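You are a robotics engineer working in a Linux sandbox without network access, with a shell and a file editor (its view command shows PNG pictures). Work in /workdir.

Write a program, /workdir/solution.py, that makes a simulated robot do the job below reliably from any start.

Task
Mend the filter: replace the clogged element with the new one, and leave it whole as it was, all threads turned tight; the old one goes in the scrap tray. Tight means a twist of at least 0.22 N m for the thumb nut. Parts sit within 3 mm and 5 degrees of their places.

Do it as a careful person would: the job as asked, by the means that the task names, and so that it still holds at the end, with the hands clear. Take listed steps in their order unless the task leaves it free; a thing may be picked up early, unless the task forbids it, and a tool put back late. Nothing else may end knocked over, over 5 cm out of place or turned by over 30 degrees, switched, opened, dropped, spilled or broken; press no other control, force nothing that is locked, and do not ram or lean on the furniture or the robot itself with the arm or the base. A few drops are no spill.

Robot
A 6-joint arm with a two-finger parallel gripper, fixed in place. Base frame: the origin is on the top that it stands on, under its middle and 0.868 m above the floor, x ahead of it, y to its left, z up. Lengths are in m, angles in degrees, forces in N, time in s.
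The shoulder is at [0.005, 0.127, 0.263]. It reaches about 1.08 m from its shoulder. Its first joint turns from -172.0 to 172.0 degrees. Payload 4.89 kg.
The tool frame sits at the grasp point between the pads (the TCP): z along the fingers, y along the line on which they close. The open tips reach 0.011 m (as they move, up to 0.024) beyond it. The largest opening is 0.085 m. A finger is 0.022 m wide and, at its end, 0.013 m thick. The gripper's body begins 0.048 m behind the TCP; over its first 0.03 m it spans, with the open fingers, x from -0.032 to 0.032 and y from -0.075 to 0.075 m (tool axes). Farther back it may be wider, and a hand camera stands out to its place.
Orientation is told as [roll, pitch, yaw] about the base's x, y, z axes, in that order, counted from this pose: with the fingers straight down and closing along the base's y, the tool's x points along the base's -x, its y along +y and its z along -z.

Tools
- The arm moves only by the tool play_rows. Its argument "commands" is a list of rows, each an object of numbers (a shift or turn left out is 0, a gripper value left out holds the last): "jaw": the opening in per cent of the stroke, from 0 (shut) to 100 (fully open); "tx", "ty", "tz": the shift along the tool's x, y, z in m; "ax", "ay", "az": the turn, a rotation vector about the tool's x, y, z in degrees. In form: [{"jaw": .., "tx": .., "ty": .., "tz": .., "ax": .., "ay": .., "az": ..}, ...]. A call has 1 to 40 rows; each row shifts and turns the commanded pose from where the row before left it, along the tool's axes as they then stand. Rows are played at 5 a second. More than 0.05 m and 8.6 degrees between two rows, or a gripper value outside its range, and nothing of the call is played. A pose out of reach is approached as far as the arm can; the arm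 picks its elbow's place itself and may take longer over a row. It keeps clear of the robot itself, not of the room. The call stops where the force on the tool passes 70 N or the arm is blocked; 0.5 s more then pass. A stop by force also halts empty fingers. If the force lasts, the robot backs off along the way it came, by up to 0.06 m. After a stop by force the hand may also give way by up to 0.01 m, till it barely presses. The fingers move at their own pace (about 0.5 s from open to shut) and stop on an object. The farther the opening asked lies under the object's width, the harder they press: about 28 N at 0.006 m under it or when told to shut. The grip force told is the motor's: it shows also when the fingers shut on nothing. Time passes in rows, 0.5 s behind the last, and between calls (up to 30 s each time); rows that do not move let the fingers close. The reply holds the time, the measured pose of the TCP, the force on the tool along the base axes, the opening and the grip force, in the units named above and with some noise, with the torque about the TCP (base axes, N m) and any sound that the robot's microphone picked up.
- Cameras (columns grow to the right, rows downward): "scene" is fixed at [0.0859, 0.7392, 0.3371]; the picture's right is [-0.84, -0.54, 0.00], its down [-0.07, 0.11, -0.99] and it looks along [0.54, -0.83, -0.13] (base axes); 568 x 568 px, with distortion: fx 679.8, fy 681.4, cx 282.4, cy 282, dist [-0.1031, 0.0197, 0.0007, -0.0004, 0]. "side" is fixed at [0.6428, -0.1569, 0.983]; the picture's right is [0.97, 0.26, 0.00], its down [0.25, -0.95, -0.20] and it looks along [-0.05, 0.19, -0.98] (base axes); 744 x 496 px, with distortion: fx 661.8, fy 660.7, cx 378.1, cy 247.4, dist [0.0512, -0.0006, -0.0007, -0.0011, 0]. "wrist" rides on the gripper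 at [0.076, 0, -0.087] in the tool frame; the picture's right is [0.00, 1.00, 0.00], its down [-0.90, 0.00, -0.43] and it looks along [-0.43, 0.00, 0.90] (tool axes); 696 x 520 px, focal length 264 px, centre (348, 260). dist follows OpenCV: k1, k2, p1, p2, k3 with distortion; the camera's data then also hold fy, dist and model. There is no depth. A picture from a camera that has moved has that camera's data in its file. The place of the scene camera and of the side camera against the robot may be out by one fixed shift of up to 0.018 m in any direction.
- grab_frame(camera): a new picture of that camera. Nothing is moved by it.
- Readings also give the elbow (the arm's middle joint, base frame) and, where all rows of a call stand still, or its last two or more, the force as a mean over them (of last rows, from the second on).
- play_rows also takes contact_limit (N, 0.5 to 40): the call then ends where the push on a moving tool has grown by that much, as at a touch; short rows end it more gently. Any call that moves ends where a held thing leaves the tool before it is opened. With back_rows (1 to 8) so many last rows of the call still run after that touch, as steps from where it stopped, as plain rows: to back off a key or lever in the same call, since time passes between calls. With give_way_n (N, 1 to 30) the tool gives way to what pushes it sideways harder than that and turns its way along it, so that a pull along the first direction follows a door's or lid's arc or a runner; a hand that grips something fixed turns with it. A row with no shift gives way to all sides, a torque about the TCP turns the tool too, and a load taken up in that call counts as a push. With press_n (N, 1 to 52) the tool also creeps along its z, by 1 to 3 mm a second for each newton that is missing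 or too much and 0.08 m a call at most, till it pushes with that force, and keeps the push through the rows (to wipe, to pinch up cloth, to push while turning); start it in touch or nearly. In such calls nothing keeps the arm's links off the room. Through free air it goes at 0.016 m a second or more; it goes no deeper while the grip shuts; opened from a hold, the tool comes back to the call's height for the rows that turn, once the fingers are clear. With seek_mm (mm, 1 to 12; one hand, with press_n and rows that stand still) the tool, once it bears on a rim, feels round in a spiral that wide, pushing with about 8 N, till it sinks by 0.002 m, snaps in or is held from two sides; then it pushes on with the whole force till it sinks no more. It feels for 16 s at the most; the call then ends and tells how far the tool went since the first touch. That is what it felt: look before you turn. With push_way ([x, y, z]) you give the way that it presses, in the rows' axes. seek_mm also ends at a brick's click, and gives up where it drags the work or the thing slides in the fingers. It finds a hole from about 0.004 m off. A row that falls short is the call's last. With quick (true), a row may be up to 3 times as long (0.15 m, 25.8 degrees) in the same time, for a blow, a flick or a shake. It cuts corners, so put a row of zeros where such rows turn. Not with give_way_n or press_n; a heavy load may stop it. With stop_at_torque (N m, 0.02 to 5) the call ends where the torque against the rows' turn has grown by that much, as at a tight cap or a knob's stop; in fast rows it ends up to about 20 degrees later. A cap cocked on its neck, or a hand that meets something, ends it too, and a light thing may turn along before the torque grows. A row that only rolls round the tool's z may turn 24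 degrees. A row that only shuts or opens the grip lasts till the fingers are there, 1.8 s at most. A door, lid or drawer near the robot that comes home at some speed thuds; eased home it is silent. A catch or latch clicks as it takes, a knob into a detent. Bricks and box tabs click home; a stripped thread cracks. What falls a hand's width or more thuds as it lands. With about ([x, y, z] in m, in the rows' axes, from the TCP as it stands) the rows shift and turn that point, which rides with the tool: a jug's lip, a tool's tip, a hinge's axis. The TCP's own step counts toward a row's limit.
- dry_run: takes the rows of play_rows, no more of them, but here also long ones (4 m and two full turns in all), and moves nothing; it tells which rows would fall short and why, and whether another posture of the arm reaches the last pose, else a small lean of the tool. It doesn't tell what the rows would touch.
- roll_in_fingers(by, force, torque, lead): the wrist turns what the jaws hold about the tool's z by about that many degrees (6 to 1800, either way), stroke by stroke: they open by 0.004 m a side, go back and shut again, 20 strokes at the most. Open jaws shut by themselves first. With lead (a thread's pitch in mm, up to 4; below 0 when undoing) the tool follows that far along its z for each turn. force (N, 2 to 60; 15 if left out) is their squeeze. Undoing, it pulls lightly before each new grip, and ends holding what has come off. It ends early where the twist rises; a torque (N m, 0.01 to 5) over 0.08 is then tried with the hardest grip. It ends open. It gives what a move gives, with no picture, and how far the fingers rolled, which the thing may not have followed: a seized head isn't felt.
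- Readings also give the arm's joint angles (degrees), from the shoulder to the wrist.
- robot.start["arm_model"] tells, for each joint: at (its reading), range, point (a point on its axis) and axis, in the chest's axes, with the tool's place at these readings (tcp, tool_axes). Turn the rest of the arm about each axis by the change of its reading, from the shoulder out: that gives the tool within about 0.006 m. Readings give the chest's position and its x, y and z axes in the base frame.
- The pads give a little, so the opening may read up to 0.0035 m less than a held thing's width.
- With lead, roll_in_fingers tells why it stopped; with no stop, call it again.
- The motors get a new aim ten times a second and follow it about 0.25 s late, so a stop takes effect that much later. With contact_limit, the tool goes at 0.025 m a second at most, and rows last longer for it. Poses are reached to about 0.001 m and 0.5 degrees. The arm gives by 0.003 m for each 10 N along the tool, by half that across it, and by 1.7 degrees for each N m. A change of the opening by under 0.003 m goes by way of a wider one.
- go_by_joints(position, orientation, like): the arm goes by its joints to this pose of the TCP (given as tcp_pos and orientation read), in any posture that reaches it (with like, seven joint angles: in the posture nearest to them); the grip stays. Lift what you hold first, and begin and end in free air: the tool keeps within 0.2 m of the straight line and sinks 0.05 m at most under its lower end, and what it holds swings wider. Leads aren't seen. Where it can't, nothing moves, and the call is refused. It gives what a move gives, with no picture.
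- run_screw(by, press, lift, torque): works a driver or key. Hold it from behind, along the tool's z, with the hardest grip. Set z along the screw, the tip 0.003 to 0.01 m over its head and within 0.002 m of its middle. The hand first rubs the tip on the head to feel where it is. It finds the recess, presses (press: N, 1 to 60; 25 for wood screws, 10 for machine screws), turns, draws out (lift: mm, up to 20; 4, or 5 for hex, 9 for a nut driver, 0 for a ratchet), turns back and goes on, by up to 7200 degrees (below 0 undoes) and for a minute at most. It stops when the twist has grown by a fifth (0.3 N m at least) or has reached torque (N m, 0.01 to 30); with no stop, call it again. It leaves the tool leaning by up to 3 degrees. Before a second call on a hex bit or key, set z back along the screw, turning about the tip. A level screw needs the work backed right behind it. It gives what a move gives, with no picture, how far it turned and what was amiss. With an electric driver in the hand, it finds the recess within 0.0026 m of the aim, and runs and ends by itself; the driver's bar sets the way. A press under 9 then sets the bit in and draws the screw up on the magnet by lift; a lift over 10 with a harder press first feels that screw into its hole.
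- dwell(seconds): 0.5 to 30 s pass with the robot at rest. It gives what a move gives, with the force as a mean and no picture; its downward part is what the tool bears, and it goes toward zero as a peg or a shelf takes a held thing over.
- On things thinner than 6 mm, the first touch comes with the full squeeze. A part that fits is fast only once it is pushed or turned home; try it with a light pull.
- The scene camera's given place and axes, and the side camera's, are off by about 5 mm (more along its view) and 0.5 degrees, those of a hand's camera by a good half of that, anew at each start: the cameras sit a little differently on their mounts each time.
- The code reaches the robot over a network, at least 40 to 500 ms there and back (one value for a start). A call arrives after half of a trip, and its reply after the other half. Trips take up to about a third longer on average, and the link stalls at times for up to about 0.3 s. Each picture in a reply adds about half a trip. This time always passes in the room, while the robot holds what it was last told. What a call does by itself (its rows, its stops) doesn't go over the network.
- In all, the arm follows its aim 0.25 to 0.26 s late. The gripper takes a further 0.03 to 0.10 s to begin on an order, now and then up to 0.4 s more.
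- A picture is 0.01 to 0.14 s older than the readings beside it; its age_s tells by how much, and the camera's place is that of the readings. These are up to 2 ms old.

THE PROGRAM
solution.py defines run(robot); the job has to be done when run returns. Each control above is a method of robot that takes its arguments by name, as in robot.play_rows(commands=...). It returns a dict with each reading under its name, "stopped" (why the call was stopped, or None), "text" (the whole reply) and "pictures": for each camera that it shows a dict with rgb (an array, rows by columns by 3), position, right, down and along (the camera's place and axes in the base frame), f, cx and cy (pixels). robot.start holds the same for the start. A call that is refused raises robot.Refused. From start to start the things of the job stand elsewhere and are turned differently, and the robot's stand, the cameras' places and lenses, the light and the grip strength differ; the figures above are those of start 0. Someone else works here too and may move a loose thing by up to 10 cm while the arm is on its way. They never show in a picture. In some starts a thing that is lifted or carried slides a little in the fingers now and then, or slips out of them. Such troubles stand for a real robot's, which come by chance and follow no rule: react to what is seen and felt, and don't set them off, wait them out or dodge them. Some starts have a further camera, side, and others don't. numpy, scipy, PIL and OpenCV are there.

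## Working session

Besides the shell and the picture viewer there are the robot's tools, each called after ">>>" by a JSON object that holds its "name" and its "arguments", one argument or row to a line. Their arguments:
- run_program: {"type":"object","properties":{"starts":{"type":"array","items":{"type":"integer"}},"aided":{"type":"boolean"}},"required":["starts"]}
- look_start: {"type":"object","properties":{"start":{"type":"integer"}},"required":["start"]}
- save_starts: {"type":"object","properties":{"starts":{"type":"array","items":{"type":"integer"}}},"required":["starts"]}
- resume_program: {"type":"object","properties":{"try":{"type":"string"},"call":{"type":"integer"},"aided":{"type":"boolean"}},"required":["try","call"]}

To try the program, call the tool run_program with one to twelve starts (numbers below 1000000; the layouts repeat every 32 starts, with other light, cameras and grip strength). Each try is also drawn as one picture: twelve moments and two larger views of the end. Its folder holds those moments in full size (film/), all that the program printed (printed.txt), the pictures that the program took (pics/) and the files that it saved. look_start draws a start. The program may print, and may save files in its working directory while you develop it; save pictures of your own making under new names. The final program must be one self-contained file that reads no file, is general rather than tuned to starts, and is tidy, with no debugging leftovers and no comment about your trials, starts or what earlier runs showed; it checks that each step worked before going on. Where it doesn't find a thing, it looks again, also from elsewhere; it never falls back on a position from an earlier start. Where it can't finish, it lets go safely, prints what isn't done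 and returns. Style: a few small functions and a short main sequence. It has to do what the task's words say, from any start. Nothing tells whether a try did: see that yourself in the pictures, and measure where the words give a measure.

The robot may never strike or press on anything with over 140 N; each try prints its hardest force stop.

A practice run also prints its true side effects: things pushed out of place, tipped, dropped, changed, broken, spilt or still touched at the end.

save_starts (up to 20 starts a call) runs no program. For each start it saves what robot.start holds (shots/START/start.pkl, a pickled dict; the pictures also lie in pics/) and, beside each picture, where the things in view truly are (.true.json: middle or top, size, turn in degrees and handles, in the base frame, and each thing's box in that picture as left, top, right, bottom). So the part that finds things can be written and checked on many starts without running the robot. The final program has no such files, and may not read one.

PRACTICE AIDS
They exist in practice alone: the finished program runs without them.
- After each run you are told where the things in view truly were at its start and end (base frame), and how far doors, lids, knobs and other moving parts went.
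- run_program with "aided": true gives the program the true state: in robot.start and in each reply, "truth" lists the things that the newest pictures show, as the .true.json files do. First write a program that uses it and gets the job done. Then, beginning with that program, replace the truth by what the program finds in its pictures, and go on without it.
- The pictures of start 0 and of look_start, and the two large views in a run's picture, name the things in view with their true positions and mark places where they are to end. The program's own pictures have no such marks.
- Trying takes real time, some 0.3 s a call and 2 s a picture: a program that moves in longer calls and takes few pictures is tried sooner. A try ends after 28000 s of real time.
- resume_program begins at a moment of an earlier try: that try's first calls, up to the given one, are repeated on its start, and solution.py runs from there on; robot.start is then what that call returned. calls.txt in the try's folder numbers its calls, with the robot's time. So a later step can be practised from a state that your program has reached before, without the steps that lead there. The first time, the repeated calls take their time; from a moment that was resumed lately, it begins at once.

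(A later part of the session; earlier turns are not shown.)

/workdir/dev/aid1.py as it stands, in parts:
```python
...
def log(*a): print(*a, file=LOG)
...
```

```bash
cd /workdir; cat > dev/summ.py <<'E'
import sys,glob,re,numpy as np
for d in sorted(glob.glob(f'runs/{sys.argv[1]}_*')):
    L=open(d+'/log.txt').read().split('\n'); print('==',d,L[0])
    held=None; last=''
    for i,l in enumerate(L):
        if l.startswith('play'): last=l
        v=re.search(r'\[([-\d. ]+)\]',l)
        if 'GRIPPED' in l: held=l.split('GRIPPED ')[1].split(' [')[0]; g=np.array(v.group(1).split(),float)
        if 'ARRIVED' in l:
            e=np.array(v.group(1).split(),float)-g
            if np.abs(e).max()>2 or int(l.split()[-1])>2: print('  slide',held,e.round(1),l.split()[-1])
        if 'foot now' in l:
            f=eval(l.split('now')[1].split('want')[0]); w=float(l.split()[-1])
            if abs(f[0]-w)>0.002: print('  ',held,l)
            held=None
        if 'MOVED' in l and (held is None or not l.split('MOVED ')[1].startswith(held)) and 'thumb nut' not in l: print('  ',l.strip()[:70],'| t',last.split()[2:6])
        if 'LOST' in l or 'SHIFTED' in l or 'NOW' in l: print('  ',l[:150], '|', last[:60] if 'LOST' in l else '')
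E
python3 dev/summ.py 010
```

```text
== runs/010_start34 CAMS ['scene', 'wrist', 'side']
   element    foot now [0.048, 0.103] want 0.04
   MOVED element [0.65, 0.035, 0.067] yaw -119.0 tilt 0 in tool mm [-4.8  | t ['191.1', '[0.6452,', '0.0366,', '0.0983]']
   LOST filter bowl stopped in row 7: the held thing left the tool; the commanded pose is now the measured one | play  7 204.9 [0.7585, -0.0743, 0.1581] [0.0, -0.3, -6.1] F 
      NOW {'name': 'filter bowl', 'centre': [0.764, -0.059, 0.033], 'size': [0.056, 0.054, 0.066], 'yaw': 175.0, 'tilt': 0, 'foot_top_z': [0.0, 0.066]} | 
   filter bowl    foot now [0.056, 0.122] want 0.04
   MOVED filter bowl [0.65, 0.036, 0.073] yaw -174.0 tilt 0 in tool mm [  | t ['234.1', '[0.6514,', '0.0343,', '0.1145]']
   thumb nut    foot now [0.118, 0.14] want 0.1135
== runs/010_start35 CAMS ['scene', 'wrist', 'side']
   MOVED element [0.467, 0.002, 0.027] yaw -129.0 tilt 0 in tool mm [ 2.6 | t ['157.2', '[0.4694,', '0.0004,', '0.0497]']
      SHIFTED thumb nut [-0.058 -0.015  0.   ] | 
   thumb nut    foot now [0.118, 0.139] want 0.1135
== runs/010_start39 CAMS ['scene', 'wrist', 'side']
   thumb nut    foot now [0.118, 0.139] want 0.1135
== runs/010_start43 CAMS ['scene', 'wrist', 'side']
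   LOST clogged element stopped in row 7: the held thing left the tool; the commanded pose is now the measured one | play  7 133.0 [0.6292, 0.0104, 0.1791] [0.2, 0.0, 1.4] F [-0
      NOW {'name': 'clogged element', 'centre': [0.723, 0.012, 0.025], 'size': [0.042, 0.04, 0.054], 'yaw': 62.0, 'tilt': 78, 'foot_top_z': [-0.006, 0.05 | 
   LOST stopped in row 7: the held thing left the tool; the commanded pose is now the measured one | play  2 136.6 [0.6305, 0.0096, 0.2198] [0.2, -0.1, 1.4] F [-
== runs/010_start45 CAMS ['scene', 'wrist', 'side']
   LOST thumb nut stopped in row 3: the held thing left the tool; the commanded pose is now the measured one | play  6 101.9 [0.9092, 0.0762, 0.1297] [0.0, 0.0, -9.1] F [-
      NOW {'name': 'thumb nut', 'centre': [0.875, -0.036, -0.857], 'size': [0.035, 0.033, 0.021], 'yaw': 122.0, 'tilt': 180, 'foot_top_z': [-0.868, -0.84 | 
   LOST stopped in row 3: the held thing left the tool; the commanded pose is now the measured one | play  3 105.9 [0.91, 0.0752, 0.22] [0.1, -0.3, -9.2] F [-1.0
== runs/010_start47 CAMS ['scene', 'wrist', 'side']
   LOST stopped in row 3: the arm was blocked; the commanded pose is now the measured one | play  3 4.7 [0.4996, 0.0365, 0.3277] [-0.1, -0.2, 4.8] F [-1
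== runs/010_start48 CAMS ['scene', 'wrist', 'side']
  slide element [0.  2.4 0.7] 1
   MOVED element [0.8, 0.015, 0.067] yaw -108.0 tilt 0 in tool mm [ 5.7   | t ['165.2', '[0.7993,', '0.0147,', '0.0901]']
  slide thumb nut [ 0.1  0.3 -0.2] 3
   thumb nut    foot now [0.116, 0.14] want 0.1135
== runs/010_start49 CAMS ['scene', 'wrist', 'side']
   element    foot now [0.049, 0.103] want 0.04
   MOVED element [0.8, 0.015, 0.067] yaw 162.0 tilt 0 in tool mm [-1.9 -2 | t ['172.6', '[0.7978,', '0.0173,', '0.0994]']
  slide filter bowl [-0.8 -2.2  0.8] 0
   filter bowl    foot now [0.043, 0.11] want 0.04
   MOVED filter bowl [0.799, 0.015, 0.073] yaw 1.0 tilt 0 in tool mm [ 1. | t ['193.8', '[0.8006,', '0.0149,', '0.103]']
  slide thumb nut [0.2 0.6 2.4] 2
   thumb nut    foot now [0.118, 0.141] want 0.1135
== runs/010_start50 CAMS ['scene', 'wrist', 'side']
   LOST filter bowl stopped in row 5: the held thing left the tool; the commanded pose is now the measured one | play  5 114.1 [0.7991, 0.0143, 0.1896] [0.3, 0.2, 1.2] F [1.
      NOW {'name': 'filter bowl', 'centre': [0.8, 0.015, 0.073], 'size': [0.056, 0.054, 0.066], 'yaw': 5.0, 'tilt': 0, 'foot_top_z': [0.04, 0.106]} | 
   thumb nut    foot now [0.118, 0.139] want 0.1135
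== runs/010_start52 CAMS ['scene', 'wrist', 'side']
   filter bowl    foot now [0.055, 0.121] want 0.04
   MOVED filter bowl [0.414, -0.434, 0.073] yaw 135.0 tilt 0 in tool mm [ | t ['201.6', '[0.4121,', '-0.4355,', '0.1162]']
   thumb nut    foot now [0.116, 0.139] want 0.1135
== runs/010_start54 CAMS ['scene', 'wrist', 'side']
   element    foot now [0.048, 0.102] want 0.04
   MOVED element [0.8, 0.015, 0.067] yaw -9.0 tilt 0 in tool mm [ 8.7  0. | t ['182.3', '[0.7997,', '0.0144,', '0.0997]']
   MOVED filter bowl [0.691, 0.122, 0.033] yaw 1.0 tilt 0 in tool mm [ 0. | t ['193.0', '[0.6916,', '0.1213,', '0.0595]']
   filter bowl    foot now [0.056, 0.122] want 0.04
   MOVED filter bowl [0.8, 0.015, 0.073] yaw -1.0 tilt 0 in tool mm [-1.7 | t ['205.4', '[0.7982,', '0.016,', '0.1154]']
   LOST thumb nut stopped in row 6: the held thing left the tool; the commanded pose is now the measured one | play  6 220.9 [0.7973, 0.0145, 0.1562] [-0.1, -0.2, 28.9] F 
      NOW {'name': 'thumb nut', 'centre': [0.943, 0.032, 0.017], 'size': [0.035, 0.033, 0.021], 'yaw': 70.0, 'tilt': 90, 'foot_top_z': [-0.007, 0.04]} | 
   LOST stopped in row 6: the held thing left the tool; the commanded pose is now the measured one | play  2 225.3 [0.8003, 0.0151, 0.2205] [-0.2, -0.3, 28.9] F 
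== runs/010_start62 CAMS ['scene', 'wrist', 'side']
   LOST thumb nut stopped in row 6: the held thing left the tool; the commanded pose is now the measured one | play  6 108.1 [0.0745, 0.5891, 0.158] [0.4, -0.3, 82.8] F [-
      NOW {'name': 'thumb nut', 'centre': [-0.052, 0.589, 0.011], 'size': [0.035, 0.033, 0.021], 'yaw': -2.0, 'tilt': 0, 'foot_top_z': [0.0, 0.021]} | 
   LOST filter bowl stopped in row 7: the held thing left the tool; the commanded pose is now the measured one | play  7 210.2 [0.1248, 0.8108, 0.1895] [-0.2, 0.0, 85.5] F [
      NOW {'name': 'filter bowl', 'centre': [0.135, 0.894, 0.027], 'size': [0.056, 0.054, 0.066], 'yaw': 52.0, 'tilt': 90, 'foot_top_z': [-0.01, 0.065]} | 
   LOST stopped in row 7: the held thing left the tool; the commanded pose is now the measured one | play  1 214.7 [0.124, 0.8102, 0.2199] [-0.2, -0.2, 85.6] F [
```

```bash
cd /workdir; cut -c1-230 runs/010_start47/log.txt | head -6; for s in 43 45 48 49 50 54; do sed -n '2,5p' runs/010_start$s/log.txt | cut -c1-175 | sed "s/^/$s /" | awk '{print $1,$4,$5,$6,$7,$(NF-6),$(NF-5),$(NF-4),$(NF-3),$(NF-2)}'; done; python3 - <<'E'
import pickle,cv2,numpy as np,glob
ims=[]
for f in ['runs/010_start47/s03_lost_scene.pkl']+sorted(glob.glob('runs/010_start43/*lost.pkl'))[1:2]+sorted(glob.glob('runs/010_start54/*lost.pkl'))[1:2]+sorted(glob.glob('runs/010_start62/*lost.pkl'))[3:4]:
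    im=pickle.load(open(f,'rb'))['pic']['rgb'][...,::-1]; ims.append(cv2.resize(im,(696,520)))
cv2.imwrite('pics/m.png',np.vstack([np.hstack(ims[:2]),np.hstack(ims[2:])]))
E
```

```text
CAMS ['scene', 'wrist', 'side']
play  3 1.5 [0.4659, 0.1767, 0.3315] [0.2, 0.1, 24.0] F [-0.3, -0.1, 0.6] T [0.02, -0.03, -0.03] 0.0853 0.1 [5.8, -7.2, 0.0, 113.7, 106.4, 89.6, -18.2]   
play  3 3.1 [0.492, 0.0964, 0.3311] [0.2, -0.1, 12.5] F [0.4, -0.6, 0.3] T [0.04, 0.01, 0.02] 0.0853 0.1 [-5.3, -7.4, 0.0, 114.0, 106.6, 89.7, -17.8]   
play  3 4.7 [0.4996, 0.0365, 0.3277] [-0.1, -0.2, 4.8] F [-1.2, 0.2, -0.8] T [-0.01, 0.0, 0.03] 0.0853 0.1 [-13.0, -7.5, 0.0, 114.4, 107.1, 90.0, -17.9]   stopped in row 3: the arm was blocked; the commanded pose is now the measur
LOST stopped in row 3: the arm was blocked; the commanded pose is now the measured one
dwel {'seconds': 2} 0 7.6 [0.4996, 0.0368, 0.3277] [-0.2, -0.2, 4.9] F [0.04, 0.11, 0.01] T [-0.01, 0.03, 0.01] 0.0853 0.1 [-12.9, -7.5, 0.0, 114.4, 107.1, 90.0, -17.9]   
43 1.4 [0.5501, -0.0859, 0.33] [-25.4, 0.6, 0.0, 106.6, 107.3,
43 2.7 [0.5575, 0.0096, 0.3287] [-14.5, 0.6, 0.0, 106.7, 107.3,
43 5.5 [0.7992, 0.0143, 0.3012] [-9.3, 34.6, 0.0, 65.7, 100.3,
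43 7.5 [0.7991, 0.0142, 0.2002] [-9.3, 38.8, 0.0, 74.0, 112.9,
45 1.8 [0.5458, -0.3522, 0.3287] [-48.7, 14.7, 0.0, 90.6, 105.2,
45 3.2 [0.6104, -0.2378, 0.3294] [-36.3, 14.6, 0.0, 90.6, 105.1,
45 4.8 [0.6481, -0.1173, 0.3291] [-24.2, 14.4, 0.0, 90.8, 105.1,
45 6.2 [0.6593, 0.0132, 0.3284] [-11.5, 14.6, 0.0, 90.5, 104.9,
48 1.3 [0.5299, 0.1234, 0.3313] [-1.5, -1.2, 0.0, 108.2, 107.1,
48 2.7 [0.5451, 0.0094, 0.3316] [-15.0, -1.1, 0.0, 108.1, 106.8,
48 5.1 [0.798, 0.0142, 0.2992] [-9.3, 34.6, 0.0, 65.8, 100.2,
48 6.6 [0.8002, 0.0143, 0.1993] [-9.3, 38.9, 0.0, 73.8, 112.6,
49 1.7 [0.5464, 0.2131, 0.3284] [9.1, 5.2, 0.0, 101.8, 106.9,
49 3.0 [0.5766, 0.1118, 0.3314] [-2.5, 4.8, 0.0, 101.9, 106.8,
49 4.2 [0.5872, 0.0098, 0.3303] [-13.8, 4.9, 0.0, 101.8, 106.4,
49 6.4 [0.7985, 0.0161, 0.3001] [-9.2, 34.8, 0.0, 65.3, 99.9,
50 1.5 [0.5145, 0.2398, 0.3291] [12.5, 2.9, 0.0, 104.2, 106.9,
50 2.8 [0.5583, 0.1297, 0.3303] [-0.5, 3.0, 0.0, 104.0, 106.9,
50 4.0 [0.5716, 0.009, 0.3318] [-14.1, 2.5, 0.0, 104.5, 107.2,
50 6.0 [0.8, 0.0159, 0.2999] [-9.2, 34.7, 0.0, 65.7, 100.5,
54 1.2 [0.5608, 0.0097, 0.327] [-14.4, 1.2, 0.0, 106.6, 107.7,
54 4.0 [0.8003, 0.0157, 0.2995] [-9.3, 34.8, 0.0, 65.5, 100.2,
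54 5.8 [0.7983, 0.0149, 0.2016] [-9.4, 38.5, 0.0, 74.4, 112.9,
54 9.3 [0.7995, 0.0171, 0.1492] [-9.1, 41.9, 0.0, 76.7, 118.5,
```

View /workdir/pics/m.png

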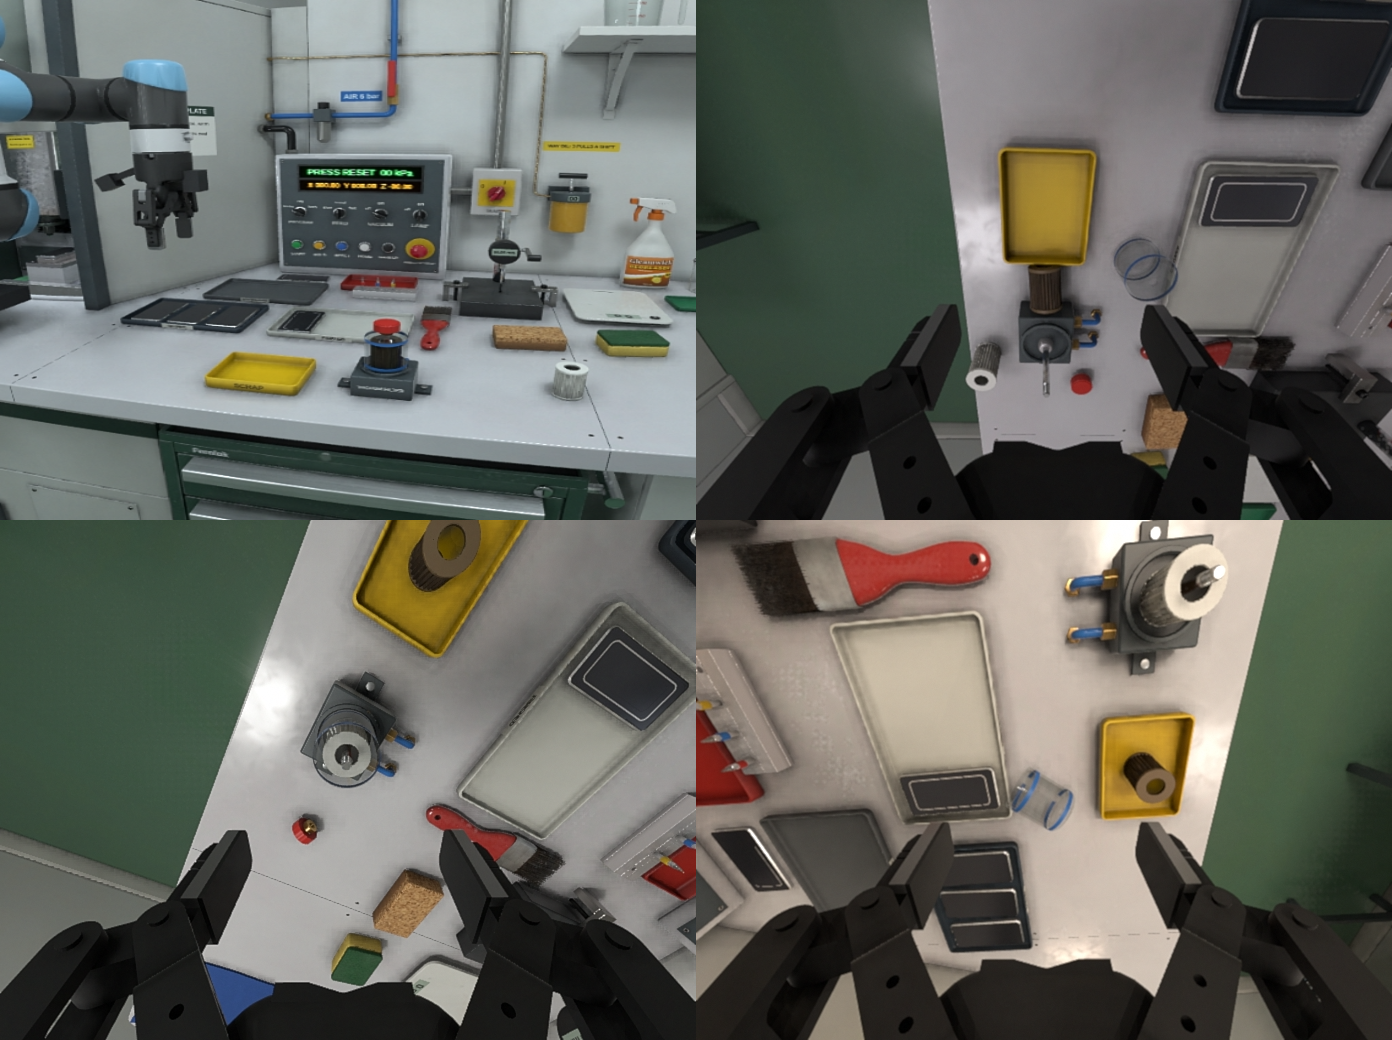

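```bash
cd /workdir; ls; ls dev runs; cat dev/aid1.py
```

```text
dev
pics
runs
shots
solution.py
start0
tab.py
dev:
aid1.py
base.py
p1.py
p2.py
p3.py
p4.py
p5.py
p6.py
show.sh
summ.py

runs:
002_start1
004_start0
005_start25
006_start25
007_start25
008_start1
008_start11
008_start14
008_start5
008_start6
008_start9
009_start11
010_start34
010_start35
010_start39
010_start43
010_start45
010_start47
010_start48
010_start49
010_start50
010_start52
010_start54
010_start62
import numpy as np, cv2, pickle, time
from scipy.spatial.transform import Rotation as Rot
R0 = np.diag([-1., 1., -1.]); UP = np.array([0, 0, 1.])
NAMES = ('thumb nut', 'filter bowl', 'element', 'clogged element')
def rot_of(r): return Rot.from_euler('xyz', r['orientation'], degrees=True).as_matrix() @ R0
def down(yaw, lean=0): return Rot.from_euler('xyz', [0, -lean, yaw], degrees=True).as_matrix() @ R0
def az(p): return np.degrees(np.arctan2(p[1], p[0] - 0.06))
def at(p, z): return np.array([p[0], p[1], z])
def lean_for(p):
    r = np.sqrt((p[0] - 0.06) ** 2 + p[1] ** 2 - 0.134 ** 2)
    for l in range(0, 60, 2):
        s, c = np.sin(np.radians(l)), np.cos(np.radians(l))
        if np.hypot(r - 0.242 * s - 0.1 * c, p[2] + 0.242 * c - 0.1 * s - 0.263) < 0.795: break
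    return l
LOG = open('log.txt', 'w', buffering=1)
def log(*a): print(*a, file=LOG)
class Lost(Exception): pass
class Arm:
    def __init__(s, robot):
        s.r = robot; s.last = robot.start; s.n = 0; s.T = {}
        if 'tcp_pos' not in s.last: s.last = robot.dwell(seconds=0.5)
        s.sync(); s.note(robot.start)
    def sync(s): s.cp, s.cR = s.p, s.R
    @property
    def p(s): return np.array(s.last['tcp_pos'])
    @property
    def R(s): return rot_of(s.last)
    def note(s, r):
        for t in r.get('truth', []):
            o = s.T.get(t['name'])
            if t['name'] == 'scrap tray' and 'centre' not in t: t = dict(t, centre=t['top'])
            if 'centre' not in t: continue
            if o and t['name'] in NAMES and (np.abs(np.subtract(o['centre'], t['centre'])).max() > 0.0015 or o.get('tilt') != t.get('tilt')):
                log('      MOVED', t['name'], t['centre'], 'yaw', t.get('yaw'), 'tilt', t.get('tilt'), 'in tool mm', np.round(s.R.T @ (np.array(t['centre']) - s.p) * 1000, 1))
            s.T[t['name']] = t
    def call(s, name, **k):
        r = s.last = getattr(s.r, name)(**k)
        log(name[:4], {a: b for a, b in k.items() if a != 'commands'} or '', len(k.get('commands', [])), r['time'], r['tcp_pos'], r['orientation'], 'F', r.get('mean force', r['force']), 'T', r['ft_torque'], r['finger_gap'], r['grip_force'], r['joint angles'], r.get('heard', ''), r.get('fingers rolled', ''), (r['stopped'] or '')[:110])
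        s.note(r)
        return r
    def go(s, p, R=None, step=0.04, jaw=None, **k):
        p0, Ra = s.cp, s.cR; p = np.array(p, float); R = Ra if R is None else R
        rv = Rot.from_matrix(Ra.T @ R).as_rotvec()
        n = int(max(1, np.ceil(np.linalg.norm(p - p0) / step), np.ceil(np.degrees(np.linalg.norm(rv)) / 8)))
        rows = []
        for i in range(n):
            d = (Ra @ Rot.from_rotvec(rv * i / n).as_matrix()).T @ (p - p0) / n
            rows.append(dict(zip(['tx', 'ty', 'tz', 'ax', 'ay', 'az'], map(float, [*d, *np.degrees(rv / n)]))))
        if jaw is not None: rows[0]['jaw'] = jaw
        s.call('play_rows', commands=rows, **k)
        s.cp, s.cR = p, R
        if s.last['stopped']:
            u = (p - p0) / np.linalg.norm(p - p0); s.cp = p0 + u * (u @ (s.p - p0))
            if 'changed by as much' not in s.last['stopped']: s.sync(); raise Lost(s.last['stopped'])
        else:
            s.cp = s.cp + 0.3 * (s.p - s.cp)
            s.cR = s.cR @ Rot.from_rotvec(0.3 * Rot.from_matrix(s.cR.T @ s.R).as_rotvec()).as_matrix()
        return s.last
    def roll(s, deg, tz=0, jaw=None, **k):
        n = int(np.ceil(abs(deg) / 24)) or 1
        s.call('play_rows', commands=[{'az': deg / n, 'tz': tz / n}] * n, **k)
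        if s.last['stopped']: s.sync()
        else: s.cR = s.cR @ Rot.from_euler('z', deg, degrees=True).as_matrix(); s.cp = s.cp + s.cR[:, 2] * tz
    def jaw(s, v): return s.call('play_rows', commands=[{'jaw': v}, {}])
    def snap(s, name, cam='wrist'):
        r = s.r.grab_frame(camera=cam); s.note(r)
        s.n += 1
        pickle.dump(dict(pic=r['pictures'][cam], truth=r.get('truth'), last={k: v for k, v in s.last.items() if k not in ('pictures', 'truth')}), open(f's{s.n:02d}_{name}.pkl', 'wb'))
    def pos(s, name): return np.array(s.T[name]['centre'])
```

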